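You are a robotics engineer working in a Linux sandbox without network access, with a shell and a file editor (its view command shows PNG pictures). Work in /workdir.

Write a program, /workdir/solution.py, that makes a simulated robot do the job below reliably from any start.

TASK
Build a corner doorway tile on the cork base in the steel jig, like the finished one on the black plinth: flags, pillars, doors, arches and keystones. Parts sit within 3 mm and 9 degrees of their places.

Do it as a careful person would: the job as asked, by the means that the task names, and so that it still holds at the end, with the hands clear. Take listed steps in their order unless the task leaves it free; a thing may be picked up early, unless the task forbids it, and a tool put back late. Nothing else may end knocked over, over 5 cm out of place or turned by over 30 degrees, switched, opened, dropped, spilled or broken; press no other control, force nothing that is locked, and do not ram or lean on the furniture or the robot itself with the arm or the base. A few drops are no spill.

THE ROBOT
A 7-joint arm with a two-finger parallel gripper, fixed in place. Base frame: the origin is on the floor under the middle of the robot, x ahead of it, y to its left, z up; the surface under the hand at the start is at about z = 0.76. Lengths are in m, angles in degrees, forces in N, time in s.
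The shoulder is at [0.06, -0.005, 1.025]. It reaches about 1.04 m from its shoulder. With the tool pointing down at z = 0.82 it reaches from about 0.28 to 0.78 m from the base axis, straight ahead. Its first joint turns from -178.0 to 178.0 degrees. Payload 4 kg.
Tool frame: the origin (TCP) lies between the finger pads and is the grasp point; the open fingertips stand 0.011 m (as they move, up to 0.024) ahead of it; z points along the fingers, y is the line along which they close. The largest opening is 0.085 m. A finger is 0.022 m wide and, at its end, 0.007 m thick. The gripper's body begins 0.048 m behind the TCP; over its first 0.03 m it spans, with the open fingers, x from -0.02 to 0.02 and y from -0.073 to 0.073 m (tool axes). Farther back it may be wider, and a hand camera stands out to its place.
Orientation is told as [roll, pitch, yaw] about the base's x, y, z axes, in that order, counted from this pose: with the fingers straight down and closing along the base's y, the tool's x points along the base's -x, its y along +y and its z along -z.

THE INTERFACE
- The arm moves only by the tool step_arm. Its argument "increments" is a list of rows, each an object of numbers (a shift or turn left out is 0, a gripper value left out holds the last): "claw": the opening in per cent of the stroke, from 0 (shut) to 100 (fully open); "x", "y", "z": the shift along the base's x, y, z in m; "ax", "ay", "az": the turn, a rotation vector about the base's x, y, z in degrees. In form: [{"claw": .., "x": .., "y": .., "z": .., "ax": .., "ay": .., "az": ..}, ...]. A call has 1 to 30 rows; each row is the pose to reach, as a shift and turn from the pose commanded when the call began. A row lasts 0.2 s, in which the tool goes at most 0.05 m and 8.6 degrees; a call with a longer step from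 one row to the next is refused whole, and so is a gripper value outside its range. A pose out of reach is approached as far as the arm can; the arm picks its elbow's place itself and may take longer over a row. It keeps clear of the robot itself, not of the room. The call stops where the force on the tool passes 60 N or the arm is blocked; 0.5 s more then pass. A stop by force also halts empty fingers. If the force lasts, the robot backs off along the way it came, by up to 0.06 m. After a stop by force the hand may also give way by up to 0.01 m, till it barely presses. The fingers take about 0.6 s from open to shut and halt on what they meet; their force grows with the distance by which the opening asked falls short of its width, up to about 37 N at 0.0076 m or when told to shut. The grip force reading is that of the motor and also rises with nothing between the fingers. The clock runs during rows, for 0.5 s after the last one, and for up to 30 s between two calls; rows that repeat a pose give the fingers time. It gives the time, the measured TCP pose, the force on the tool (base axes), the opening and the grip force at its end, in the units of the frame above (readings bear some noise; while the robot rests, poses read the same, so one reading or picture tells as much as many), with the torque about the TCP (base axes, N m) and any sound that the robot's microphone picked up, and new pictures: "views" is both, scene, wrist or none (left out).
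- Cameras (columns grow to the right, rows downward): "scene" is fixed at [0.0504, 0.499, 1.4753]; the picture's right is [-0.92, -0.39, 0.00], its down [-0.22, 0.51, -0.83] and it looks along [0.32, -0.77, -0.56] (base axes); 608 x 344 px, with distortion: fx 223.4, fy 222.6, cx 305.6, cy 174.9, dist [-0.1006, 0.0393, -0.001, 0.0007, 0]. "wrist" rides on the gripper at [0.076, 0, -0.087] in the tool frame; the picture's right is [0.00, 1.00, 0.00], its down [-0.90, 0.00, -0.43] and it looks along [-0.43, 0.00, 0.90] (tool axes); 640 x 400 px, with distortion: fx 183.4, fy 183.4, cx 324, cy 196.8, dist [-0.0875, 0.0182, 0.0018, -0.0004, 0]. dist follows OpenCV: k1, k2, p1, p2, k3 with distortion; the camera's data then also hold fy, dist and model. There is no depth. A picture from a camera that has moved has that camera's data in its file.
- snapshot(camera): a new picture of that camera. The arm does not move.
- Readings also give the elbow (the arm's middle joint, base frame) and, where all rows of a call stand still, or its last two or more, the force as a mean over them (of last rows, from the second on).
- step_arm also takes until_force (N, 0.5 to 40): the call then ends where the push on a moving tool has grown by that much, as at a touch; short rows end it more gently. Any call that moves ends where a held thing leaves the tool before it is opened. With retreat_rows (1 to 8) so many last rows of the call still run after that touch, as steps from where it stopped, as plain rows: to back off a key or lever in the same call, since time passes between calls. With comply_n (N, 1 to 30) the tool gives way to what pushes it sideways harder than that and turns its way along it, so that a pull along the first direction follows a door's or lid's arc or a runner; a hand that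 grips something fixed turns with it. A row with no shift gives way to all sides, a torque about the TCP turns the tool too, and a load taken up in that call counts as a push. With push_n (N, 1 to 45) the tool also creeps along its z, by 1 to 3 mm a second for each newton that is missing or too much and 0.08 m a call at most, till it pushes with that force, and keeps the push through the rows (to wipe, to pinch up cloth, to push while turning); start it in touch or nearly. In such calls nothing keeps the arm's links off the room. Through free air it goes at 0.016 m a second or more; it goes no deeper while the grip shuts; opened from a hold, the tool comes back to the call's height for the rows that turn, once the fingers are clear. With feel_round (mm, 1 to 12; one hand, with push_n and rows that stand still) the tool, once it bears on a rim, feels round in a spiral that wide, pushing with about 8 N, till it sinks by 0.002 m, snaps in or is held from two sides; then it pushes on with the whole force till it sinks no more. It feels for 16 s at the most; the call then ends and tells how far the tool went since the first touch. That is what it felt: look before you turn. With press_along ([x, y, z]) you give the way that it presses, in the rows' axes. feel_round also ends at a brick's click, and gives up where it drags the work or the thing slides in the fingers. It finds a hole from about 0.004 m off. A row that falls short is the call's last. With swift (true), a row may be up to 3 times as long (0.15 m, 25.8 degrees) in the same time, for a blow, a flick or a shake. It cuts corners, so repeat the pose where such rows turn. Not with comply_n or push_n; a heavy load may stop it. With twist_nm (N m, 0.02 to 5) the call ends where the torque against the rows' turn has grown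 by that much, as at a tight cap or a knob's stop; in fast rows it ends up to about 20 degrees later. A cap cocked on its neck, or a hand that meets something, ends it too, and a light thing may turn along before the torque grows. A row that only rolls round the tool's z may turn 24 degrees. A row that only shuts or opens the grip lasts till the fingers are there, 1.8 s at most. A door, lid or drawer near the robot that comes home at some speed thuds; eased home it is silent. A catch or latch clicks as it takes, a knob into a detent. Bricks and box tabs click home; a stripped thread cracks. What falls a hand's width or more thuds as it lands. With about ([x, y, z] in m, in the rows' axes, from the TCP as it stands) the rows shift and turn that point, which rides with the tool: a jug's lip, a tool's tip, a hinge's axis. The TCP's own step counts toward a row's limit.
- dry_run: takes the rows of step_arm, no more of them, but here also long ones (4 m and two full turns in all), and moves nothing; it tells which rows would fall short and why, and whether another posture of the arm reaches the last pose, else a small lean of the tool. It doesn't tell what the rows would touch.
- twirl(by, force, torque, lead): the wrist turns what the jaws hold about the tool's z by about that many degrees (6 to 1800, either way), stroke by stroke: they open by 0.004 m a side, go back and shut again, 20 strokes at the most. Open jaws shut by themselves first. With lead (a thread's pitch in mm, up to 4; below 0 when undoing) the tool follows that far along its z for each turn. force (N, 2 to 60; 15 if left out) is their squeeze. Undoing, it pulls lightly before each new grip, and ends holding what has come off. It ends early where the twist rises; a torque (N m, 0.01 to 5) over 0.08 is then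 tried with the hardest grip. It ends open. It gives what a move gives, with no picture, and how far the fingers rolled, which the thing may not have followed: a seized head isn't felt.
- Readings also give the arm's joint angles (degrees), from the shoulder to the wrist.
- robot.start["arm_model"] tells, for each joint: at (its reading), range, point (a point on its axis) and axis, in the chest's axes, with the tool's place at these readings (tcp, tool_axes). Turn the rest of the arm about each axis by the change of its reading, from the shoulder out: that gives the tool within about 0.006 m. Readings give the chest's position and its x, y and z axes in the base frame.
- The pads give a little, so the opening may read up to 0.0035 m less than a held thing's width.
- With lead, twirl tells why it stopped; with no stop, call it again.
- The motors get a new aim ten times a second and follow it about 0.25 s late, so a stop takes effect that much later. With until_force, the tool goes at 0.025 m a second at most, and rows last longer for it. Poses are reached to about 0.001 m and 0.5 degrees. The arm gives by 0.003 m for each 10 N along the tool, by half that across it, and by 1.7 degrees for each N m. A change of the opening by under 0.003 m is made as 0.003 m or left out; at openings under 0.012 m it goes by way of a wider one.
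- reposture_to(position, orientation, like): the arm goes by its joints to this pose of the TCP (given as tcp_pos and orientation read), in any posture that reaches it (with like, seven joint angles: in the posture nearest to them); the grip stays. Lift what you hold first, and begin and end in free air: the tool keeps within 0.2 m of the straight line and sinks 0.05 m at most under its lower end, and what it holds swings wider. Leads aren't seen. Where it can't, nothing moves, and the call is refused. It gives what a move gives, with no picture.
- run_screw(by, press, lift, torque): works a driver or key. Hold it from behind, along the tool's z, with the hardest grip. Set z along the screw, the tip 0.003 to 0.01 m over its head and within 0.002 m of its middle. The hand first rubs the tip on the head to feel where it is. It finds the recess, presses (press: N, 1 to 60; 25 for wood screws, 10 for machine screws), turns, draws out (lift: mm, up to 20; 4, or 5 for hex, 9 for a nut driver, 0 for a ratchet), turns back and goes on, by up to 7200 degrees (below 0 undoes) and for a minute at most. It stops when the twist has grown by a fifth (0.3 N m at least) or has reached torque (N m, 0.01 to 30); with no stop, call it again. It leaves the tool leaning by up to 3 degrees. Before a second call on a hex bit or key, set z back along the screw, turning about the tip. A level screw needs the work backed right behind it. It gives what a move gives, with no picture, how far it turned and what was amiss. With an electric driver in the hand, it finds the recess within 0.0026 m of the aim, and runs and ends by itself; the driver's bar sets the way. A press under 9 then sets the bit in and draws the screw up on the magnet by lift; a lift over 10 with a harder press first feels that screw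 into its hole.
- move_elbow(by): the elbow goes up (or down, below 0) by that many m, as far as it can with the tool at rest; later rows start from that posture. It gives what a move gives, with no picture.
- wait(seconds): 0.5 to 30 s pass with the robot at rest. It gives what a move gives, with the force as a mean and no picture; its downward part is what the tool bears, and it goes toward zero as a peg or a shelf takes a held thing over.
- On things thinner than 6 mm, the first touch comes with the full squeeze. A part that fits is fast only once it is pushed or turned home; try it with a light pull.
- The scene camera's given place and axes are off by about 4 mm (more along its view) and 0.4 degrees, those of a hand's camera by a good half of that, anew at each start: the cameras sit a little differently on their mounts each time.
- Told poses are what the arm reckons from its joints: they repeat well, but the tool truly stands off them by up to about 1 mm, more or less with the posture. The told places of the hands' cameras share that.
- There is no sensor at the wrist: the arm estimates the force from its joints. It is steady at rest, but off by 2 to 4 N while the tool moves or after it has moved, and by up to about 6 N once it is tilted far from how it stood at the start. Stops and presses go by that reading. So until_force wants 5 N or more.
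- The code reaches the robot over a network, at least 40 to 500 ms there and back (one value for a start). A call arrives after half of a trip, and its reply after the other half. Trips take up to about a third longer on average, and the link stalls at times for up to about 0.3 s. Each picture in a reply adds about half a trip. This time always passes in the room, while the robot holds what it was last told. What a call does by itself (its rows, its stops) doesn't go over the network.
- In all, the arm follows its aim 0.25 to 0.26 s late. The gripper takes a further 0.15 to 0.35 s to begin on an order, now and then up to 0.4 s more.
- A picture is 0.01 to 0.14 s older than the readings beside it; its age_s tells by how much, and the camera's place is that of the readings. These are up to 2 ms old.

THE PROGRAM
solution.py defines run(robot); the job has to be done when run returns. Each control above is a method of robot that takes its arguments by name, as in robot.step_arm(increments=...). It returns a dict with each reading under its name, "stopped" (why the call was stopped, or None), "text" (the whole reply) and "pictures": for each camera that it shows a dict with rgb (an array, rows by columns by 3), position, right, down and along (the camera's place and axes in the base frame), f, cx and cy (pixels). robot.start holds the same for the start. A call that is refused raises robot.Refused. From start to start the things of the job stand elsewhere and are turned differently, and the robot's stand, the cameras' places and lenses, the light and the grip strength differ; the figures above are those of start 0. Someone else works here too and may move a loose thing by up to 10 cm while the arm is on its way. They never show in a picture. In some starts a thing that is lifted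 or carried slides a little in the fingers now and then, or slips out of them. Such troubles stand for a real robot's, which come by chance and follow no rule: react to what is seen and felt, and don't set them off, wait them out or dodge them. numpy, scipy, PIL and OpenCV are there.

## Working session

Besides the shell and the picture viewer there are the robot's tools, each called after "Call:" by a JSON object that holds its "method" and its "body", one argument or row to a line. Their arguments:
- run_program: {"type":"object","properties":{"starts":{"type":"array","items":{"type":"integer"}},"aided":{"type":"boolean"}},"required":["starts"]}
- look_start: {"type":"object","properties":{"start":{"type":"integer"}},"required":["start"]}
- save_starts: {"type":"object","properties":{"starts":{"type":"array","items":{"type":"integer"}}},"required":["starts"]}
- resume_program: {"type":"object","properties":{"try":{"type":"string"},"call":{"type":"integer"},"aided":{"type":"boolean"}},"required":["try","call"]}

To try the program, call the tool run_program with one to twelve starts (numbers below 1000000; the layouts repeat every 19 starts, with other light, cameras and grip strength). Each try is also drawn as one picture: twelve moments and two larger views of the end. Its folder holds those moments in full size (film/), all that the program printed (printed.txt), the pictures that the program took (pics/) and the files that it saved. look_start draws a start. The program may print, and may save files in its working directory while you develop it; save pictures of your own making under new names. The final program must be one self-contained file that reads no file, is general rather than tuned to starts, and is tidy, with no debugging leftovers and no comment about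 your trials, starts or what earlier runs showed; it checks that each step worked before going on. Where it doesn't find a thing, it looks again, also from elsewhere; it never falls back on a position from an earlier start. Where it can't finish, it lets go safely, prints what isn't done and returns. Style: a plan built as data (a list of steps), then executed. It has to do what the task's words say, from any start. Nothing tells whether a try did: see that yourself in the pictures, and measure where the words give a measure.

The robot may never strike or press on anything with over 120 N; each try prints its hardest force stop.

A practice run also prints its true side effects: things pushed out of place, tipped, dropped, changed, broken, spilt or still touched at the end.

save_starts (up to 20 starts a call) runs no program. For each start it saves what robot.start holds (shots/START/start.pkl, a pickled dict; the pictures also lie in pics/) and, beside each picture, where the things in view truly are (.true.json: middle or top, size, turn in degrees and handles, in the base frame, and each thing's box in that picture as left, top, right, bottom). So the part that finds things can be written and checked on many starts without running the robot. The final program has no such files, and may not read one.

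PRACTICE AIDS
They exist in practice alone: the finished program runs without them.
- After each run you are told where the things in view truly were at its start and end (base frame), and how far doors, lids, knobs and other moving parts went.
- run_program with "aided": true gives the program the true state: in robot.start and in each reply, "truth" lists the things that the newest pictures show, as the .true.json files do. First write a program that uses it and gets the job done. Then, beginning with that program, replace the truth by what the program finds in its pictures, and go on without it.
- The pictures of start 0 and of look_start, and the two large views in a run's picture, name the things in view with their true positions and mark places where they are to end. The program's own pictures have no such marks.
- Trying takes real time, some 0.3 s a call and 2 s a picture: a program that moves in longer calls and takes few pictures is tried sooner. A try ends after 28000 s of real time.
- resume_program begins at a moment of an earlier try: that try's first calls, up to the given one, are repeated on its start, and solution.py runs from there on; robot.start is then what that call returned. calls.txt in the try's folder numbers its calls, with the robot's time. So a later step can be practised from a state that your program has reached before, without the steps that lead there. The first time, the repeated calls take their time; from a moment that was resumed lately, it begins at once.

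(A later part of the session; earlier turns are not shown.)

Call:
{"method": "run_program", "body": {
  "starts": [460,461,462,463,464,465,466,467,468,469,470,471],
  "aided": false
}}

```text
start 460: the program ran to its end; ended at 720 s after 394 calls; force stops 0; side effects: none; picture: runs/035_start460/film.png
truly, at the start (base frame, m): holed floor flag middle [0.724, -0.259, 0.764], turned 5.0 degrees; holed floor flag middle [0.644, -0.203, 0.764], turned 178.0 degrees; holed floor flag middle [0.572, -0.166, 0.764], turned -5.0 degrees; plain floor flag middle [0.577, -0.081, 0.764], turned -119.0 degrees; corner pillar middle [0.499, -0.15, 0.798], turned 147.0 degrees; door jamb middle [0.315, -0.291, 0.788], turned 86.0 degrees; door jamb middle [0.284, -0.527, 0.788], turned -62.0 degrees; plank door middle [0.348, -0.452, 0.795], turned -110.0 degrees; plank door middle [0.309, -0.437, 0.795], turned -110.0 degrees; stone arch middle [0.215, -0.499, 0.774], turned 147.0 degrees; stone arch middle [0.245, -0.381, 0.774], turned -91.0 degrees; ochre keystone middle [0.386, -0.204, 0.768], turned -109.0 degrees; ochre keystone middle [0.642, -0.359, 0.768], turned 33.0 degrees; slotted parts holder middle [0.328, -0.445, 0.769], turned -110.0 degrees; single doorway tile middle [0.322, -0.64, 0.789], turned -135.0 degrees; grey floor tile middle [0.262, -0.7, 0.764], turned -130.0 degrees
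truly, at the end (base frame, m): holed floor flag middle [0.492, -0.349, 0.776], turned 135.0 degrees; holed floor flag middle [0.492, -0.294, 0.776], turned -45.0 degrees; holed floor flag middle [0.519, -0.322, 0.776], turned -135.0 degrees; plain floor flag middle [0.465, -0.322, 0.776], turned -135.0 degrees; corner pillar middle [0.532, -0.321, 0.819], turned -135.0 degrees; door jamb middle [0.492, -0.362, 0.809], turned -134.0 degrees; door jamb middle [0.492, -0.281, 0.809], turned 136.0 degrees; plank door middle [0.512, -0.341, 0.811], turned -135.0 degrees; plank door middle [0.512, -0.301, 0.811], turned -45.0 degrees; stone arch middle [0.507, -0.295, 0.843], turned 135.0 degrees; stone arch middle [0.506, -0.347, 0.843], turned -134.0 degrees; ochre keystone middle [0.512, -0.301, 0.853], turned -46.0 degrees; ochre keystone middle [0.512, -0.341, 0.853], turned 45.0 degrees; steel tile jig middle [0.492, -0.322, 0.777], turned -135.0 degrees; slotted parts holder middle [0.329, -0.445, 0.769], turned -109.0 degrees; rough plaster cast middle [0.573, -0.431, 0.766], turned -135.0 degrees
The tile is built.

start 461: the program ran to its end; ended at 784 s after 469 calls; force stops 0; side effects: none; picture: runs/035_start461/film.png
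truly, at the start (base frame, m): holed floor flag middle [0.457, -0.651, 0.764], turned -7.0 degrees; holed floor flag middle [0.361, -0.643, 0.764], turned -161.0 degrees; holed floor flag middle [0.382, -0.435, 0.764], turned -99.0 degrees; plain floor flag middle [0.424, -0.56, 0.764], turned -107.0 degrees; corner pillar middle [0.01, -0.405, 0.798], turned -155.0 degrees; door jamb middle [-0.101, -0.361, 0.788], turned -178.0 degrees; door jamb middle [0.122, -0.375, 0.788], turned -70.0 degrees; plank door middle [0.046, -0.51, 0.795], turned 144.0 degrees; plank door middle [0.071, -0.477, 0.795], turned 144.0 degrees; stone arch middle [0.231, -0.401, 0.774], turned 163.0 degrees; stone arch middle [0.07, -0.378, 0.774], turned -102.0 degrees; ochre keystone middle [0.16, -0.414, 0.768], turned 76.0 degrees; ochre keystone middle [0.478, -0.592, 0.768], turned -136.0 degrees; finished sample tile middle [0.575, -0.505, 0.818], turned 180.0 degrees
truly, at the end (base frame, m): holed floor flag middle [0.289, -0.544, 0.776], turned -180.0 degrees; holed floor flag middle [0.289, -0.506, 0.776], turned -91.0 degrees; holed floor flag middle [0.25, -0.544, 0.776], turned 90.0 degrees; plain floor flag middle [0.251, -0.506, 0.776], turned -180.0 degrees; corner pillar middle [0.299, -0.554, 0.819], turned 179.0 degrees; door jamb middle [0.299, -0.496, 0.809], turned 90.0 degrees; door jamb middle [0.241, -0.554, 0.809], turned -180.0 degrees; plank door middle [0.299, -0.525, 0.811], turned 90.0 degrees; stone arch middle [0.262, -0.554, 0.843], turned 180.0 degrees; stone arch middle [0.299, -0.517, 0.843], turned 90.0 degrees; ochre keystone middle [0.27, -0.553, 0.853], turned 180.0 degrees; ochre keystone middle [0.299, -0.525, 0.853], turned 91.0 degrees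; steel tile jig middle [0.27, -0.525, 0.777], turned 180.0 degrees; rough plaster cast middle [0.25, -0.66, 0.766], turned 180.0 degrees; slotted parts holder middle [0.058, -0.493, 0.769], turned 144.0 degrees; stirring rod middle [0.175, -0.715, 0.763], turned -90.0 degrees
The tile is built.

start 462: the program ran to its end; ended at 777 s after 465 calls; force stops 0; side effects: none; picture: runs/035_start462/film.png
truly, at the start (base frame, m): holed floor flag middle [0.428, -0.386, 0.764], turned -133.0 degrees; holed floor flag middle [0.215, -0.401, 0.764], turned -167.0 degrees; holed floor flag middle [0.28, -0.391, 0.764], turned -123.0 degrees; plain floor flag middle [0.36, -0.408, 0.764], turned -6.0 degrees; corner pillar middle [0.429, -0.562, 0.798], turned 61.0 degrees; door jamb middle [-0.088, -0.406, 0.788], turned 163.0 degrees; door jamb middle [0.358, -0.499, 0.788], turned 129.0 degrees; plank door middle [0.043, -0.55, 0.795], turned 170.0 degrees; plank door middle [0.05, -0.509, 0.795], turned 170.0 degrees; stone arch middle [0.089, -0.437, 0.774], turned -20.0 degrees; stone arch middle [0.105, -0.389, 0.774], turned -177.0 degrees; ochre keystone middle [0.49, -0.505, 0.768], turned 172.0 degrees; ochre keystone middle [0.366, -0.351, 0.768], turned 57.0 degrees; steel tile jig middle [0.27, -0.525, 0.777], turned 180.0 degrees; finished sample tile middle [0.575, -0.505, 0.818], turned 180.0 degrees; slotted parts holder middle [0.046, -0.529, 0.769], turned 170.0 degrees
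truly, at the end (base frame, m): holed floor flag middle [0.289, -0.544, 0.776], turned 179.0 degrees; holed floor flag middle [0.289, -0.506, 0.776], turned -91.0 degrees; holed floor flag middle [0.25, -0.544, 0.776], turned 90.0 degrees; plain floor flag middle [0.251, -0.506, 0.776], turned -180.0 degrees; corner pillar middle [0.298, -0.554, 0.819], turned 180.0 degrees; door jamb middle [0.242, -0.554, 0.809], turned 180.0 degrees; door jamb middle [0.298, -0.497, 0.809], turned 90.0 degrees; plank door middle [0.298, -0.526, 0.811], turned 90.0 degrees; stone arch middle [0.262, -0.554, 0.843], turned 179.0 degrees; stone arch middle [0.299, -0.518, 0.843], turned 90.0 degrees; ochre keystone middle [0.299, -0.526, 0.853], turned 90.0 degrees; ochre keystone middle [0.27, -0.554, 0.853], turned 0.0 degrees; steel tile jig middle [0.27, -0.525, 0.777], turned 180.0 degrees; rough plaster cast middle [0.25, -0.66, 0.766], turned 180.0 degrees; slotted parts holder middle [0.047, -0.529, 0.769], turned 170.0 degrees; stirring rod middle [0.175, -0.715, 0.763], turned -90.0 degrees
The tile is built.

start 463: the program ran to its end; ended at 892 s after 478 calls; force stops 0; side effects: none; picture: runs/035_start463/film.png
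truly, at the start (base frame, m): holed floor flag middle [0.33, -0.447, 0.764], turned -155.0 degrees; holed floor flag middle [0.328, -0.615, 0.764], turned -3.0 degrees; holed floor flag middle [0.264, -0.406, 0.764], turned -124.0 degrees; plain floor flag middle [0.403, -0.546, 0.764], turned 152.0 degrees; corner pillar middle [-0.046, -0.59, 0.798], turned 131.0 degrees; door jamb middle [0.404, -0.402, 0.788], turned 106.0 degrees; door jamb middle [0.202, -0.408, 0.788], turned -152.0 degrees; plank door middle [-0.027, -0.509, 0.795], turned 155.0 degrees; plank door middle [-0.009, -0.471, 0.795], turned 155.0 degrees; stone arch middle [0.082, -0.443, 0.774], turned -85.0 degrees; stone arch middle [0.073, -0.522, 0.774], turned -138.0 degrees; ochre keystone middle [0.135, -0.425, 0.768], turned 171.0 degrees; ochre keystone middle [0.447, -0.656, 0.768], turned -156.0 degrees; steel tile jig middle [0.22, -0.525, 0.777], turned -180.0 degrees; slotted parts holder middle [-0.018, -0.49, 0.769], turned 155.0 degrees
truly, at the end (base frame, m): holed floor flag middle [0.239, -0.506, 0.776], turned -90.0 degrees; holed floor flag middle [0.239, -0.544, 0.776], turned -180.0 degrees; holed floor flag middle [0.201, -0.544, 0.776], turned 90.0 degrees; plain floor flag middle [0.201, -0.506, 0.776], turned 180.0 degrees; corner pillar middle [0.249, -0.554, 0.819], turned 180.0 degrees; door jamb middle [0.249, -0.497, 0.809], turned 90.0 degrees; door jamb middle [0.192, -0.554, 0.809], turned -180.0 degrees; plank door middle [0.248, -0.525, 0.811], turned 90.0 degrees; stone arch middle [0.249, -0.517, 0.843], turned 90.0 degrees; stone arch middle [0.212, -0.554, 0.843], turned 180.0 degrees; ochre keystone middle [0.22, -0.555, 0.853], turned 180.0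 degrees; ochre keystone middle [0.249, -0.525, 0.853], turned 90.0 degrees; steel tile jig middle [0.22, -0.525, 0.777], turned 180.0 degrees; rough plaster cast middle [0.2, -0.66, 0.766], turned -180.0 degrees; slotted parts holder middle [-0.018, -0.49, 0.769], turned 153.0 degrees; stirring rod middle [0.125, -0.715, 0.763], turned -90.0 degrees
corner flag: stopped in row 21: the held thing left the tool; the commanded pose is now the measured one
corner flag: the holed flag is not in the fingers as it should be
The tile is built.

start 464: the program ran to its end; ended at 774 s after 438 calls; force stops 0; side effects: none; picture: runs/035_start464/film.png
truly, at the start (base frame, m): holed floor flag middle [0.611, -0.221, 0.764], turned 152.0 degrees; holed floor flag middle [0.378, -0.452, 0.764], turned -14.0 degrees; holed floor flag middle [0.671, -0.302, 0.764], turned -146.0 degrees; plain floor flag middle [0.52, -0.114, 0.764], turned 92.0 degrees; corner pillar middle [0.218, -0.44, 0.798], turned 53.0 degrees; door jamb middle [0.409, -0.196, 0.788], turned 136.0 degrees; door jamb middle [0.19, -0.396, 0.788], turned 42.0 degrees; plank door middle [0.339, -0.364, 0.795], turned -119.0 degrees; plank door middle [0.302, -0.343, 0.795], turned -119.0 degrees; stone arch middle [0.316, -0.481, 0.774], turned 165.0 degrees; stone arch middle [0.344, -0.233, 0.774], turned -2.0 degrees; ochre keystone middle [0.545, -0.201, 0.768], turned 14.0 degrees; ochre keystone middle [0.409, -0.39, 0.768], turned -164.0 degrees; slotted parts holder middle [0.32, -0.353, 0.769], turned -119.0 degrees; steel tile jig middle [0.492, -0.322, 0.777], turned -135.0 degrees; rough plaster cast middle [0.573, -0.431, 0.766], turned -135.0 degrees
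truly, at the end (base frame, m): holed floor flag middle [0.492, -0.348, 0.776], turned 135.0 degrees; holed floor flag middle [0.491, -0.295, 0.776], turned -45.0 degrees; holed floor flag middle [0.518, -0.321, 0.776], turned -135.0 degrees; plain floor flag middle [0.465, -0.322, 0.776], turned -135.0 degrees; corner pillar middle [0.532, -0.322, 0.819], turned -135.0 degrees; door jamb middle [0.492, -0.362, 0.809], turned -135.0 degrees; door jamb middle [0.491, -0.281, 0.809], turned 135.0 degrees; plank door middle [0.512, -0.342, 0.811], turned -135.0 degrees; plank door middle [0.512, -0.301, 0.811], turned -45.0 degrees; stone arch middle [0.506, -0.296, 0.843], turned 135.0 degrees; stone arch middle [0.506, -0.347, 0.843], turned -135.0 degrees; ochre keystone middle [0.512, -0.301, 0.853], turned -45.0 degrees; ochre keystone middle [0.512, -0.341, 0.853], turned -135.0 degrees; steel tile jig middle [0.491, -0.322, 0.777], turned -135.0 degrees; slotted parts holder middle [0.32, -0.353, 0.769], turned -118.0 degrees; rough plaster cast middle [0.573, -0.431, 0.766], turned -135.0 degrees
second arch: the arch is not where it was
The tile is built.

start 465: the program ran to its end; ended at 731 s after 432 calls; force stops 0; side effects: none; picture: runs/035_start465/film.png
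truly, at the start (base frame, m): holed floor flag middle [0.322, -0.534, 0.764], turned 78.0 degrees; holed floor flag middle [0.322, -0.455, 0.764], turned -52.0 degrees; holed floor flag middle [0.405, -0.497, 0.764], turned -166.0 degrees; plain floor flag middle [0.433, -0.7, 0.764], turned 142.0 degrees; corner pillar middle [-0.132, -0.501, 0.798], turned -55.0 degrees; door jamb middle [0.395, -0.615, 0.788], turned -80.0 degrees; door jamb middle [0.123, -0.492, 0.788], turned 148.0 degrees; plank door middle [-0.02, -0.569, 0.795], turned 176.0 degrees; plank door middle [-0.017, -0.528, 0.795], turned 176.0 degrees; stone arch middle [0.154, -0.423, 0.774], turned 42.0 degrees; stone arch middle [0.037, -0.452, 0.774], turned -126.0 degrees; ochre keystone middle [0.219, -0.467, 0.768], turned 168.0 degrees; ochre keystone middle [0.317, -0.612, 0.768], turned 50.0 degrees; slotted parts holder middle [-0.018, -0.549, 0.769], turned 176.0 degrees; single doorway tile middle [-0.125, -0.68, 0.789], turned 180.0 degrees
truly, at the end (base frame, m): holed floor flag middle [0.2, -0.594, 0.776], turned 90.0 degrees; holed floor flag middle [0.239, -0.556, 0.776], turned -90.0 degrees; holed floor flag middle [0.239, -0.594, 0.776], turned 179.0 degrees; plain floor flag middle [0.201, -0.556, 0.776], turned -180.0 degrees; corner pillar middle [0.248, -0.604, 0.819], turned 180.0 degrees; door jamb middle [0.249, -0.547, 0.809], turned 90.0 degrees; door jamb middle [0.191, -0.603, 0.809], turned -179.0 degrees; plank door middle [0.249, -0.576, 0.811], turned -90.0 degrees; stone arch middle [0.212, -0.604, 0.843], turned -180.0 degrees; stone arch middle [0.249, -0.568, 0.843], turned 90.0 degrees; ochre keystone middle [0.219, -0.604, 0.853], turned -179.0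 degrees; ochre keystone middle [0.249, -0.575, 0.853], turned 90.0 degrees; steel tile jig middle [0.22, -0.575, 0.777], turned 180.0 degrees; rough plaster cast middle [0.2, -0.71, 0.766], turned 180.0 degrees; slotted parts holder middle [-0.018, -0.548, 0.769], turned 176.0 degrees; stirring rod middle [0.125, -0.765, 0.763], turned -90.0 degrees
The tile is built.

start 466: the program ran to its end; ended at 8858 s after 3485 calls; force stops 0; side effects: none; picture: runs/035_start466/film.png
truly, at the start (base frame, m): holed floor flag middle [0.097, -0.504, 0.764], turned -135.0 degrees; holed floor flag middle [0.414, -0.404, 0.764], turned -76.0 degrees; holed floor flag middle [0.33, -0.64, 0.764], turned -153.0 degrees; plain floor flag middle [0.155, -0.41, 0.764], turned 174.0 degrees; corner pillar middle [0.285, -0.405, 0.798], turned 137.0 degrees; door jamb middle [-0.043, -0.476, 0.788], turned 66.0 degrees; door jamb middle [0.34, -0.465, 0.788], turned -38.0 degrees; plank door middle [0.012, -0.57, 0.795], turned -179.0 degrees; plank door middle [0.011, -0.528, 0.795], turned -179.0 degrees; stone arch middle [0.395, -0.477, 0.774], turned 75.0 degrees; stone arch middle [-0.153, -0.431, 0.774], turned 91.0 degrees; ochre keystone middle [0.164, -0.36, 0.768], turned -176.0 degrees; ochre keystone middle [0.209, -0.367, 0.768], turned -59.0 degrees; finished sample tile middle [0.525, -0.505, 0.818], turned 180.0 degrees
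truly, at the end (base frame, m): holed floor flag middle [0.201, -0.544, 0.776], turned 90.0 degrees; holed floor flag middle [0.414, -0.404, 0.764], turned -76.0 degrees; holed floor flag middle [0.239, -0.506, 0.776], turned -90.0 degrees; plain floor flag middle [0.201, -0.506, 0.776], turned -180.0 degrees; corner pillar middle [0.285, -0.405, 0.798], turned 137.0 degrees; door jamb middle [-0.043, -0.476, 0.788], turned 66.0 degrees; door jamb middle [0.34, -0.465, 0.788], turned -38.0 degrees; plank door middle [0.012, -0.57, 0.795], turned -179.0 degrees; plank door middle [0.011, -0.528, 0.795], turned -179.0 degrees; stone arch middle [0.395, -0.477, 0.774], turned 75.0 degrees; stone arch middle [-0.153, -0.431, 0.774], turned 91.0 degrees; ochre keystone middle [0.164, -0.36, 0.768], turned -176.0 degrees; ochre keystone middle [0.209, -0.367, 0.768], turned -59.0 degrees; steel tile jig middle [0.22, -0.525, 0.777], turned 180.0 degrees; rough plaster cast middle [0.2, -0.66, 0.766], turned 180.0 degrees; slotted parts holder middle [0.012, -0.549, 0.769], turned -179.0 degrees
inner flag: a loose part has moved
corner flag: no holed flag is in sight
corner flag: no holed flag is in sight
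corner flag: no holed flag is in sight
corner flag: no holed flag is in sight
corner flag: no holed flag is in sight
corner flag: no holed flag is in sight
corner flag: no holed flag is in sight
corner flag: no holed flag is in sight
corner flag: no holed flag is in sight
corner flag: no holed flag is in sight
corner flag: no holed flag is in sight
corner flag: no holed flag is in sight
Stopped: the corner flag failed again and again.
Not done: corner flag, corner pillar, first jamb, second jamb, first door, second door, first arch, second arch, first keystone, second keystone

start 467: the program ran to its end; ended at 874 s after 483 calls; force stops 0; side effects: none; picture: runs/035_start467/film.png
truly, at the start (base frame, m): holed floor flag middle [0.481, -0.187, 0.764], turned 14.0 degrees; holed floor flag middle [0.421, -0.282, 0.764], turned 116.0 degrees; holed floor flag middle [0.646, -0.299, 0.764], turned 0.0 degrees; plain floor flag middle [0.754, -0.248, 0.764], turned 33.0 degrees; corner pillar middle [0.72, -0.305, 0.798], turned -113.0 degrees; door jamb middle [0.384, -0.412, 0.788], turned -25.0 degrees; door jamb middle [0.28, -0.45, 0.788], turned -139.0 degrees; plank door middle [0.39, -0.543, 0.795], turned -162.0 degrees; plank door middle [0.377, -0.503, 0.795], turned -162.0 degrees; stone arch middle [0.256, -0.63, 0.774], turned 122.0 degrees; stone arch middle [0.218, -0.499, 0.774], turned -94.0 degrees; ochre keystone middle [0.323, -0.387, 0.768], turned 41.0 degrees; ochre keystone middle [0.443, -0.224, 0.768], turned 146.0 degrees; finished sample tile middle [0.728, -0.127, 0.818], turned -135.0 degrees
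truly, at the end (base frame, m): holed floor flag middle [0.527, -0.33, 0.776], turned -45.0 degrees; holed floor flag middle [0.526, -0.384, 0.776], turned 136.0 degrees; holed floor flag middle [0.554, -0.357, 0.776], turned -135.0 degrees; plain floor flag middle [0.5, -0.356, 0.776], turned -135.0 degrees; corner pillar middle [0.567, -0.357, 0.819], turned -135.0 degrees; door jamb middle [0.527, -0.397, 0.809], turned -135.0 degrees; door jamb middle [0.527, -0.317, 0.809], turned 135.0 degrees; plank door middle [0.547, -0.337, 0.811], turned 135.0 degrees; plank door middle [0.547, -0.377, 0.811], turned -135.0 degrees; stone arch middle [0.542, -0.331, 0.843], turned 135.0 degrees; stone arch middle [0.541, -0.383, 0.843], turned -135.0 degrees; ochre keystone middle [0.548, -0.337, 0.853], turned 135.0 degrees; ochre keystone middle [0.547, -0.377, 0.853], turned -135.0 degrees; steel tile jig middle [0.527, -0.357, 0.777], turned -135.0 degrees; rough plaster cast middle [0.608, -0.467, 0.766], turned -135.0 degrees; slotted parts holder middle [0.383, -0.522, 0.769], turned -162.0 degrees
corner pillar: stopped in row 5: the held thing left the tool; the commanded pose is now the measured one
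The tile is built.

start 468: the program ran to its end; ended at 932 s after 466 calls; force stops 0; side effects: none; picture: runs/035_start468/film.png
truly, at the start (base frame, m): holed floor flag middle [0.215, -0.271, 0.764], turned 155.0 degrees; holed floor flag middle [0.306, -0.188, 0.764], turned -94.0 degrees; holed floor flag middle [0.428, -0.081, 0.764], turned -9.0 degrees; plain floor flag middle [0.546, -0.229, 0.764], turned -3.0 degrees; corner pillar middle [0.271, -0.252, 0.798], turned 149.0 degrees; door jamb middle [0.2, -0.463, 0.788], turned -70.0 degrees; door jamb middle [0.397, -0.143, 0.788], turned 75.0 degrees; plank door middle [0.262, -0.411, 0.795], turned -147.0 degrees; plank door middle [0.239, -0.376, 0.795], turned -147.0 degrees; stone arch middle [0.322, -0.345, 0.774], turned 170.0 degrees; stone arch middle [0.474, -0.029, 0.774], turned 137.0 degrees; ochre keystone middle [0.548, -0.12, 0.768], turned -64.0 degrees; ochre keystone middle [0.63, -0.17, 0.768], turned -41.0 degrees; slotted parts holder middle [0.251, -0.393, 0.769], turned -147.0 degrees; single doorway tile middle [0.251, -0.569, 0.789], turned -135.0 degrees; steel tile jig middle [0.421, -0.251, 0.777], turned -135.0 degrees
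truly, at the end (base frame, m): holed floor flag middle [0.448, -0.25, 0.776], turned -135.0 degrees; holed floor flag middle [0.421, -0.278, 0.776], turned 135.0 degrees; holed floor flag middle [0.421, -0.224, 0.776], turned -45.0 degrees; plain floor flag middle [0.394, -0.251, 0.776], turned -134.0 degrees; corner pillar middle [0.462, -0.251, 0.819], turned -135.0 degrees; door jamb middle [0.421, -0.21, 0.809], turned 135.0 degrees; door jamb middle [0.421, -0.291, 0.809], turned -134.0 degrees; plank door middle [0.442, -0.231, 0.811], turned -45.0 degrees; stone arch middle [0.436, -0.276, 0.843], turned -136.0 degrees; stone arch middle [0.436, -0.225, 0.843], turned 135.0 degrees; ochre keystone middle [0.442, -0.23, 0.853], turned -46.0 degrees; ochre keystone middle [0.442, -0.271, 0.853], turned 45.0 degrees; steel tile jig middle [0.421, -0.251, 0.777], turned -135.0 degrees; rough plaster cast middle [0.502, -0.361, 0.766], turned -135.0 degrees; slotted parts holder middle [0.25, -0.393, 0.769], turned -148.0 degrees; stirring rod middle [0.488, -0.452, 0.763], turned -45.0 degrees
The tile is built.

start 469: the program ran to its end; ended at 605 s after 335 calls; force stops 0; side effects: none; picture: runs/035_start469/film.png
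truly, at the start (base frame, m): holed floor flag middle [0.355, -0.527, 0.764], turned 88.0 degrees; holed floor flag middle [0.338, -0.788, 0.764], turned 71.0 degrees; holed floor flag middle [0.224, -0.547, 0.764], turned -56.0 degrees; plain floor flag middle [0.377, -0.616, 0.764], turned -58.0 degrees; corner pillar middle [0.138, -0.578, 0.798], turned -58.0 degrees; door jamb middle [0.362, -0.703, 0.788], turned 145.0 degrees; door jamb middle [0.086, -0.522, 0.788], turned -101.0 degrees; plank door middle [0.073, -0.632, 0.795], turned -169.0 degrees; plank door middle [0.065, -0.59, 0.795], turned -169.0 degrees; stone arch middle [0.285, -0.543, 0.774], turned -87.0 degrees; stone arch middle [-0.011, -0.535, 0.774], turned -99.0 degrees; ochre keystone middle [0.065, -0.707, 0.768], turned 126.0 degrees; ochre keystone middle [0.432, -0.539, 0.768], turned 167.0 degrees
truly, at the end (base frame, m): holed floor flag middle [0.239, -0.655, 0.776], turned -89.0 degrees; holed floor flag middle [0.239, -0.693, 0.776], turned -179.0 degrees; holed floor flag middle [0.201, -0.693, 0.776], turned 90.0 degrees; plain floor flag middle [0.201, -0.656, 0.776], turned -179.0 degrees; corner pillar middle [0.249, -0.703, 0.819], turned 180.0 degrees; door jamb middle [0.192, -0.703, 0.809], turned 180.0 degrees; door jamb middle [0.248, -0.645, 0.809], turned 91.0 degrees; plank door middle [0.073, -0.632, 0.795], turned -169.0 degrees; plank door middle [0.065, -0.59, 0.795], turned -169.0 degrees; stone arch middle [0.285, -0.543, 0.774], turned -87.0 degrees; stone arch middle [-0.011, -0.535, 0.774], turned -99.0 degrees; ochre keystone middle [0.065, -0.707, 0.768], turned 126.0 degrees; ochre keystone middle [0.432, -0.539, 0.768], turned 167.0 degrees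; steel tile jig middle [0.22, -0.674, 0.777], turned -179.0 degrees; slotted parts holder middle [0.069, -0.611, 0.769], turned -169.0 degrees; rough plaster cast middle [0.2, -0.81, 0.766], turned 180.0 degrees
first jamb flag: the holed flag is not in the fingers as it should be
Stopped: the seat of the first door is out of reach.
Not done: first door, second door, first arch, second arch, first keystone, second keystone

start 470: the program ran to its end; ended at 1034 s after 485 calls; force stops 0; side effects: none; picture: runs/035_start470/film.png
truly, at the start (base frame, m): holed floor flag middle [0.44, -0.659, 0.764], turned 74.0 degrees; holed floor flag middle [0.427, -0.448, 0.764], turned 171.0 degrees; holed floor flag middle [0.349, -0.413, 0.764], turned 56.0 degrees; plain floor flag middle [0.346, -0.511, 0.764], turned -7.0 degrees; corner pillar middle [0.321, -0.594, 0.798], turned -81.0 degrees; door jamb middle [0.201, -0.361, 0.788], turned -36.0 degrees; door jamb middle [0.178, -0.411, 0.788], turned -3.0 degrees; plank door middle [-0.044, -0.543, 0.795], turned -159.0 degrees; plank door middle [-0.058, -0.504, 0.795], turned -159.0 degrees; stone arch middle [0.053, -0.469, 0.774], turned -1.0 degrees; stone arch middle [-0.047, -0.388, 0.774], turned 14.0 degrees; ochre keystone middle [0.231, -0.42, 0.768], turned 24.0 degrees; ochre keystone middle [0.504, -0.404, 0.768], turned 86.0 degrees; finished sample tile middle [0.525, -0.505, 0.818], turned 180.0 degrees; steel tile jig middle [0.22, -0.525, 0.777], turned 180.0 degrees; open tile box middle [0.6, -0.655, 0.777], turned 180.0 degrees
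truly, at the end (base frame, m): holed floor flag middle [0.239, -0.545, 0.776], turned -180.0 degrees; holed floor flag middle [0.239, -0.507, 0.776], turned -89.0 degrees; holed floor flag middle [0.201, -0.544, 0.776], turned 90.0 degrees; plain floor flag middle [0.201, -0.506, 0.776], turned 179.0 degrees; corner pillar middle [0.248, -0.554, 0.819], turned 180.0 degrees; door jamb middle [0.191, -0.554, 0.809], turned 180.0 degrees; door jamb middle [0.249, -0.497, 0.809], turned 90.0 degrees; plank door middle [0.219, -0.553, 0.811], turned 0.0 degrees; plank door middle [0.248, -0.525, 0.811], turned -90.0 degrees; stone arch middle [0.211, -0.554, 0.843], turned -180.0 degrees; stone arch middle [0.249, -0.518, 0.843], turned 90.0 degrees; ochre keystone middle [0.249, -0.526, 0.853], turned 90.0 degrees; ochre keystone middle [0.219, -0.554, 0.853], turned 0.0 degrees; steel tile jig middle [0.22, -0.525, 0.777], turned 180.0 degrees; rough plaster cast middle [0.2, -0.66, 0.766], turned 180.0 degrees; slotted parts holder middle [-0.051, -0.523, 0.769], turned -158.0 degrees
second keystone: the keystone has just been moved
The tile is built.

start 471: the program ran to its end; ended at 942 s after 580 calls; force stops 0; side effects: none; picture: runs/035_start471/film.png
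truly, at the start (base frame, m): holed floor flag middle [0.505, -0.21, 0.764], turned 98.0 degrees; holed floor flag middle [0.419, -0.297, 0.764], turned 66.0 degrees; holed floor flag middle [0.715, -0.256, 0.764], turned -35.0 degrees; plain floor flag middle [0.557, -0.113, 0.764], turned -15.0 degrees; corner pillar middle [0.582, -0.254, 0.798], turned -73.0 degrees; door jamb middle [0.605, -0.217, 0.788], turned 49.0 degrees; door jamb middle [0.356, -0.363, 0.788], turned 6.0 degrees; plank door middle [0.329, -0.511, 0.795], turned -116.0 degrees; plank door middle [0.291, -0.492, 0.795], turned -116.0 degrees; stone arch middle [0.33, -0.415, 0.774], turned -40.0 degrees; stone arch middle [0.434, -0.503, 0.774], turned 27.0 degrees; ochre keystone middle [0.463, -0.441, 0.768], turned -77.0 degrees; ochre keystone middle [0.666, -0.288, 0.768], turned -135.0 degrees; steel tile jig middle [0.527, -0.357, 0.777], turned -135.0 degrees; rough plaster cast middle [0.608, -0.467, 0.766], turned -135.0 degrees; slotted parts holder middle [0.31, -0.501, 0.769], turned -116.0 degrees
truly, at the end (base frame, m): holed floor flag middle [0.527, -0.33, 0.776], turned -45.0 degrees; holed floor flag middle [0.527, -0.384, 0.776], turned 135.0 degrees; holed floor flag middle [0.554, -0.357, 0.776], turned -135.0 degrees; plain floor flag middle [0.5, -0.357, 0.776], turned -135.0 degrees; corner pillar middle [0.567, -0.357, 0.819], turned -135.0 degrees; door jamb middle [0.527, -0.397, 0.809], turned -135.0 degrees; door jamb middle [0.527, -0.317, 0.809], turned 135.0 degrees; plank door middle [0.547, -0.377, 0.811], turned -135.0 degrees; stone arch middle [0.542, -0.332, 0.843], turned 135.0 degrees; stone arch middle [0.541, -0.383, 0.843], turned -135.0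 degrees; ochre keystone middle [0.547, -0.337, 0.853], turned -45.0 degrees; ochre keystone middle [0.547, -0.377, 0.853], turned -135.0 degrees; steel tile jig middle [0.527, -0.357, 0.777], turned -135.0 degrees; rough plaster cast middle [0.608, -0.467, 0.766], turned -135.0 degrees; slotted parts holder middle [0.31, -0.501, 0.769], turned -116.0 degrees; stirring rod middle [0.594, -0.558, 0.763], turned -45.0 degrees
corner pillar: stopped in row 8: the held thing left the tool; the commanded pose is now the measured one
The tile is built.
```

```bash
cd /workdir; cp solution.py data/solution_run035.py; cp -r src src_bak8; ls runs/035_start466 | head; ls runs/035_start466/pics | wc -l; head -c 3000 runs/035_start466/calls.txt; cat dev/resurvey.py; cat dev/rep.py | head -60; cat dev/fake.py
```

```text
calls.txt
film
film.png
pics
printed.txt
solution.py
3404
1 0.9 s step_arm
2 8.8 s reposture_to
3 9.1 s snapshot
4 13.7 s step_arm
5 14.1 s snapshot
6 17.4 s step_arm
7 17.8 s snapshot
8 21.3 s step_arm
9 21.6 s snapshot
10 24.5 s step_arm
11 24.8 s snapshot
12 30.6 s step_arm
13 30.9 s snapshot
14 33.2 s step_arm
15 33.5 s snapshot
16 37.0 s step_arm
17 37.2 s snapshot
18 39.6 s step_arm
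19 40.0 s snapshot
20 47.5 s step_arm
21 50.0 s step_arm
22 50.3 s snapshot
23 52.1 s step_arm
24 52.7 s snapshot
25 54.6 s step_arm
26 54.9 s snapshot
27 56.7 s step_arm
28 57.1 s snapshot
29 58.9 s step_arm
30 59.3 s snapshot
31 61.1 s step_arm
32 61.5 s snapshot
33 64.3 s step_arm
34 64.6 s snapshot
35 67.3 s step_arm
36 67.6 s snapshot
37 69.6 s step_arm
38 69.9 s snapshot
39 71.9 s step_arm
40 72.2 s snapshot
41 74.2 s step_arm
42 74.6 s snapshot
43 76.4 s step_arm
44 76.7 s snapshot
45 79.3 s step_arm
46 79.6 s snapshot
47 82.0 s step_arm
48 82.5 s snapshot
49 85.7 s step_arm
50 86.1 s snapshot
51 119.0 s step_arm
52 119.3 s snapshot
53 121.8 s step_arm
54 122.1 s snapshot
55 125.3 s step_arm
56 125.6 s snapshot
57 130.1 s step_arm
58 130.4 s snapshot
59 134.9 s step_arm
60 135.4 s snapshot
61 137.8 s step_arm
62 138.2 s snapshot
63 140.6 s step_arm
64 140.9 s snapshot
65 145.3 s step_arm
66 145.6 s snapshot
67 150.9 s step_arm
68 151.2 s snapshot
69 153.7 s step_arm
70 153.9 s snapshot
71 156.4 s step_arm
72 156.7 s snapshot
73 161.0 s step_arm
74 161.3 s snapshot
75 166.7 s step_arm
76 167.0 s snapshot
77 169.6 s step_arm
78 169.9 s snapshot
79 172.4 s step_arm
80 172.8 s snapshot
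81 177.1 s step_arm
82 177.3 s snapshot
83 183.3 s step_arm
84 183.6 s snapshot
85 186.2 s step_arm
86 186.6 s snapshot
87 189.0 s step_arm
88 189.4 s snapshot
89 193.7 s step_arm
90 194.0 s snapshot
91 198.8 s step_arm
92 199.1 s snapshot
93 201.7 s step_arm
94 202.1 s snapshot
95 204.6 s step_arm
96 205.0 s snapshot
97 209.3 s step_arm
98 209.7 s snapshot
99 216.6 s step_arm
100 217.0 s snapshot
101 219.7 s step_arm
102 220.0 s snapshot
103 222.2 s step_arm
104 222.5 s snapshot
105 225.4 s step_arm
106 225.7 s snapshot
107 235.8 s step_arm
108 236.1 s snapshot
109 238.8 s step_arm
110 239.1 s snapshot
111 241.7 s step_arm
112 242.0 s snapshot
113 244.2 s step_arm
114 245.6 s step_arm
115 247.5 s step_arm
116 250.6 s step_arm
117 250.9 s snapshot
118 252.9 s step_arm
119 254.8 s step_arm
120 272.3 s step_arm
121 273.4 s step_arm
122 274.9 s step_arm
123 276.3 s step_arm
124 277.5 s step_arm
125 281.4 s step_arm
126 281.7 s snapshot
127 285.8 s step_arm
128 286.1 s snapshot
129 289.2 s step_arm
130 292.4 s reposture_to
131 292.7 s snapshot
132 294.0 s step_arm
133 295.1 s step_arm
134 298.4 s step_arm
135 298.8 s snapshot
136 301.3 s step_arm
137 301.6 s snapshot
138 303.4 s step_arm
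139 303.7 s snapshot
140 305.5 s step_arm
141 305.8 s snapshot
142 307.7 s step_arm
143 308.0 s snapshot
144 309.9 s step_arm
145 310.2 s snapshot
146 313.1 s step_arm
147 313.4 s snapshot
148 316.0 s step_arm
149 316.4 s snapshot
150 318.4 s step_arm
151"""resurvey.py RUN [k...]: replay the first survey and later ones from a harness log."""
exec(open('/workdir/dev/rep.py').read())
def sweep_of(R,first,end):
    c=[n for n in R.pics(0,end+1)]; P=lambda n:told_pose(R.log[n][2]['pictures']['wrist']).p
    for i in range(len(c)-15,-1,-1):
        if all(length(P(a)-P(b))<6 for a,b in zip(c[i:i+15],first)): return c[i:i+15],c[i+15:]
def true_parts(R,ns):
    return {(KIND[t['name']],tuple(t['centre']),t['tilt']) for n in ns for t in R.truth(n) if t['name'] in KIND}
def report(f,T,b):
    t=min([t for t in T if t[0]==f.body.kind] or [('',(0,0,0),0)],key=lambda t:length(np.array(t[1])*1000-f.body.centre))
    return f"{f.body.kind} q {f.quality:.2f} at {b.jig.pose.inverse().apply(f.body.centre).round()} up {f.body.pose.R[2]} tilt {f.body.tilt:.0f}/{t[2]} err {length(np.array(t[1])*1000-f.body.centre):.1f}"
def start(R):
    S=[e[1] for e in R.ev if e[0]=='survey']; allp=R.pics(1,S[0]['n']+1)
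    k=next(i for i in range(len(allp)) if i>=7 and abs(R.pic(allp[i]).tool.p[2]-925)<4); first=allp[k:k+15]
    pics=[R.pic(n) for n in allp[k-8:k+15]]; b=Bench(Body('jig',Pose(*S[0]['jig']))); b.chart=Chart(b.jig.pose.p,pics)
    return S,first,pics,b
if not globals().get('LIB'):
    R=Run(sys.argv[1]); S,first,pics,b=start(R); ks=[int(k) for k in sys.argv[2:]]
    if 0 in ks:
        T=true_parts(R,first); adm=b.admit
        def admit(fs):
            for f in sorted(fs,key=lambda f:-f.quality):
                if f.quality>.3 and b.is_free(f.body.centre): print('  ',report(f,T,b))
            adm(fs)
        b.admit=admit; t=time.time(); b.take_stock(pics); print('missing',b.missing(),time.time()-t)
    chart=b.chart; b0=bench_of(S[0]); chart.first_views=[R.pic(n) for n in first]; chart.first_known=b0.bodies(); chart.carve(pics,b0.bodies())
    for k in ks:
        if k==0: continue
        ns,close=sweep_of(R,first,S[k]['n']); pics=[R.pic(n) for n in ns]; T=true_parts(R,ns)
        b=bench_of(S[k]); b.chart=chart; prev=bench_of(S[k-1])
        b.loose=[x for x in b.loose if any(o.kind==x.kind and length(o.centre-x.centre)<4 for o in prev.loose) and any(length(np.array(t[1])*1000-x.centre)<6 for t in T)]
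        print('survey',k,'missing',b.missing(),[(t[0],b.jig.pose.inverse().apply(np.array(t[1])*1000).round(),t[2]) for t in T if t[0]!='jig' and all(length(np.array(t[1])*1000-x.centre)>4 for x in b.bodies())])
        t=time.time()
        for place in chart.suspects(pics,b.bodies()):
            print(' suspect',b.jig.pose.inverse().apply(place).round(),f'{time.time()-t:.0f}s')
            cl=[R.pic(n) for n in close]
            for f in b.lying_at(place,pics+cl)+(b.tumbled_at(place,pics+cl) if os.environ.get('TUMBLE') else []): print('    ',report(f,T,b))
"""Load a harness log."""
import sys,os,glob,pickle,time
for f in sorted(glob.glob('/workdir/src/*.py')): exec(compile(open(f).read(),f,'exec'))
_l=open('/workdir/dev/lib.py').read(); exec(_l[_l.index('cv2.setNumThreads'):])
def wrap(angle, period=360.0): return (angle + period / 2) % period - period / 2
class Run:
    def __init__(s,name):
        s.log,s.ev=pickle.load(open(glob.glob(f'/workdir/runs/{name}/log.pkl')[0],'rb'))
        r=s.log[0][2]; s.cam=Camera()
        st=[e[1] for e in s.ev if e[1]]
        if st: s.cam.error,s.cam.blur=st[0]['cam']
    def opening(s,n): return next(s.log[k][2]['grip_width'] for k in range(n,-1,-1) if 'grip_width' in s.log[k][2])*1000
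    def pic(s,n): return Picture(s.log[n][2]['pictures']['wrist'],s.cam,s.opening(n))
    def truth(s,n): return s.log[n][2].get('truth',[])
    def pics(s,a,b): return [k for k in range(a,min(b,len(s.log))) if 'wrist' in (s.log[k][2].get('pictures') or {})]
def bench_of(st):
    b=Bench(Body('jig',Pose(*st['jig']))); b.loose=[Body(k,Pose(*p)) for k,p in st['loose']]; b.built=[PLAN[k] for k in st['built']]; return b
"""A kinematic stand-in for the robot, for finding logic errors.  fake.py RUN [drop calls...]"""
import sys,os,glob,pickle
os.environ['REPLAY']='1'
for f in sorted(glob.glob('/workdir/src/*.py'))+['/workdir/dev/harness.py']: exec(compile(open(f).read(),f,'exec'))
_a=np.radians(25.5)
MOUNT=Pose(np.array([76.,0,-87]),np.column_stack([[0,1,0],[-np.cos(_a),0,-np.sin(_a)],[-np.sin(_a),0,np.cos(_a)]]))
K=np.array([[183.4,0,324],[0,183.4,196.8],[0,0,1]]); DIST=[-0.0875,0.0182,0.0018,-0.0004,0]
uv=np.stack(np.meshgrid(np.arange(640),np.arange(400)),-1).reshape(-1,1,2).astype(np.float32)
RAYS=cv2.undistortPointsIter(uv,K,np.array(DIST),None,None,(3,50,1e-6)).reshape(400,640,2)
class Fake:
    class Refused(Exception): pass
    def __init__(s,log,drops,seed=0):
        T={(t['name'],tuple(t['centre'])):t for l in log for t in l['truth']}.values(); s.B=[]; s.drops=drops; s.rng=np.random.default_rng(seed)
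        for t in T:
            k=KIND.get(t['name'])
            if k is None:
                if 'size' not in t: continue
                a,b,c=np.array(t['size'])*500; k=t['name']; PIECES['holder'],old=[box((-a,a),(-b,b),(0,2*c),(1.6,.6))],PIECES['holder']; SHAPES[k]=Shape('holder'); PIECES['holder']=old
            s.B.append(Body(k,level_pose(t['centre'][0]*1000,t['centre'][1]*1000,t['foot_top_z'][0]*1000,t['yaw'])))
        s.jig=[b for b in s.B if b.kind=='jig'][0]; s.held=None; s.w=85; s.t=0; s.grips=0
        az=heading(s.jig.centre-SHOULDER)+25; s.pose=Pose(at_height(SHOULDER+rz(az)@X*420,1060),facing(az+100)); s.start=s.reply(pic=True)
    def reply(s,stopped=None,pic=False):
        r=dict(stopped=stopped,time_s=s.t,tcp_pos=(s.pose.p/1000).tolist(),orientation=Rotation.from_matrix(s.pose.R@DOWN).as_euler('xyz',degrees=True).tolist(),grip_width=s.w/1000); r['joint angles']=posture(s.pose).tolist()
        if pic:
            eye=s.pose@MOUNT; c=Crop.__new__(Crop); c.frame=eye; c.focal=200; c.half=480; c.slopes=np.arange(-480,481,dtype=np.float32)/200
            c.rays=np.stack(np.broadcast_arrays(c.slopes,c.slopes[:,None],np.float32(1)),-1); size=(961,961)
            B=[b for b in s.B+([s.held.at(s.pose@s.held.pose)] if s.held else []) if eye.inverse().apply(b.corners)[:,2].min()>5]
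            d=c.rays@eye.R.T; g=s.jig.pose.inverse().apply(eye.p+d*((TABLE-eye.p[2])/np.minimum(d[...,2:],-1e-3)))
            col=np.where(((g[...,1]>-200)&(g[...,1]<380)&(g[...,0]>-480))[...,None],np.float32(MAT),np.float32((1.1,.5)))
            im=c.draw(Layer(np.zeros(size,np.float32),col,np.zeros(size,int)),B).colour
            im=cv2.remap(blur(im,.7),np.float32(RAYS*200+480),None,cv2.INTER_LINEAR)
            rgb=np.dstack([im[...,0]+im[...,1]/2,im[...,0],im[...,0]-im[...,1]/2])*[70,76,88]+s.rng.normal(0,1.5,(400,640,3))
            r['pictures']={'wrist':dict(rgb=np.clip(rgb,0,255).astype(np.uint8),position=eye.p/1000,right=eye.R[:,0],down=eye.R[:,1],along=eye.R[:,2],f=183.4,fy=183.4,cx=324,cy=196.8,dist=DIST)}
        return r
    def snapshot(s,camera): return s.reply(pic=True)
    def reposture_to(s,position,orientation,like):
        s.pose=Pose(np.array(position)*1000,Rotation.from_euler('xyz',orientation,degrees=True).as_matrix()@DOWN); return s.reply()
    def floor(s,b):
        for st in PLAN:
            seat=s.jig.pose@level_pose(*st.place,st.yaw)
            if st.kind==b.kind and length((seat.p-b.pose.p)[:2])<3 and abs(seat.p[2]-b.pose.p[2])<10: return seat.p[2]
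        return TABLE
    def step_arm(s,increments,until_force=None,**kw):
        assert 1<=len(increments)<=30; p0=s.pose
        for r in increments:
            new=Pose(p0.p+[r.get(k,0)*1000 for k in 'xyz'],turn([r.get(k,0) for k in('ax','ay','az')])@p0.R); s.t+=.2
            assert length(new.p-s.pose.p)<=50 and length(turn_between(s.pose.R,new.R))<=8.6
            q=posture(new)
            if not(3<q[3]<145 and abs(q[5])<117 and abs(q[6])<175): say('LIMIT',q)
            down=new.p[2]<s.pose.p[2]; s.pose=new
            pts=s.pose.apply(hand_points(round(s.w)))
            if s.held: pts=np.vstack([pts,(s.pose@s.held.pose).apply(s.held.shape.skin[::9])])
            for b in s.B:
                m=pts[np.linalg.norm(pts-b.centre,axis=1)<b.shape.radius]
                if len(m) and not until_force and b.shape.outside_by(b.pose.inverse().apply(m)).min()<-1 and b.kind!='jig' and not (s.held and b.kind=='holder'): say('HIT',b.kind,s.pose.p)
            if s.held:
                b=s.held.at(s.pose@s.held.pose); gap=b.corners[:,2].min()-s.floor(b)
                if gap<0 and down: s.pose=s.pose.shifted(-gap*UP); return s.reply('the force on the tool changed')
                if s.grips in s.drops and gap>11:
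                    s.drops.remove(s.grips); s.held=None; s.w=0
                    for _ in range(200):
                        n=lying(b.kind,rz(s.rng.uniform(0,360))@aligning(b.shape.rests[s.rng.integers(1,len(b.shape.rests))],UP),b.centre+s.rng.normal(0,40,3))
                        if all(o.shape.outside_by(o.pose.inverse().apply(n.pose.apply(n.shape.skin[::9]))).min()>2 for o in s.B) and s.jig.pose.inverse().apply(n.centre)[1]>-170: break
                    s.B.append(n); say('DROPPED',n.kind,s.jig.pose.inverse().apply(n.centre),n.pose.R[2]); return s.reply('the held thing left the tool')
            if 'claw' in r:
                w=r['claw']*.85
                if s.held and w>s.w+1:
                    b=s.held.at(s.pose@s.held.pose); up=max(b.shape.rests,key=lambda u:u@b.pose.R[2]); n=lying(b.kind,aligning(b.pose.R@up,UP)@b.pose.R,b.centre)
                    s.B.append(n.at(n.pose.shifted((s.floor(b)-TABLE)*UP))); s.held=None
                elif not s.held and w<s.w:
                    for b in s.B:
                        if b.shape.rests[1:]:
                            h=s.pose.inverse()@b.pose; k=h.apply(b.shape.skin); k=k[(abs(k[:,0])<11)&(k[:,2]<tip_ahead(np.ptp(k[:,1])/2))&(k[:,2]>-20)]
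                            if len(k) and np.abs(k[:,1]).max()<s.w/2+.5 and np.ptp(k[:,1])>w:
                                w=np.ptp(k[:,1]); s.held=b.at(h.shifted(-Y*(k[:,1].max()+k[:,1].min())/2)); s.B.remove(b); s.grips+=1; break
                s.w=w
        return s.reply()
if __name__=='__main__':
    log=pickle.load(open(glob.glob(f'/workdir/runs/01[12]_start{sys.argv[1]}/log.pkl')[-1],'rb'))
    run(Fake(log,[int(x) for x in sys.argv[2:]],int(sys.argv[1]))); open(f'/tmp/fake{sys.argv[1]}.txt','w').write('\n'.join(DIAG)+'\n')
```

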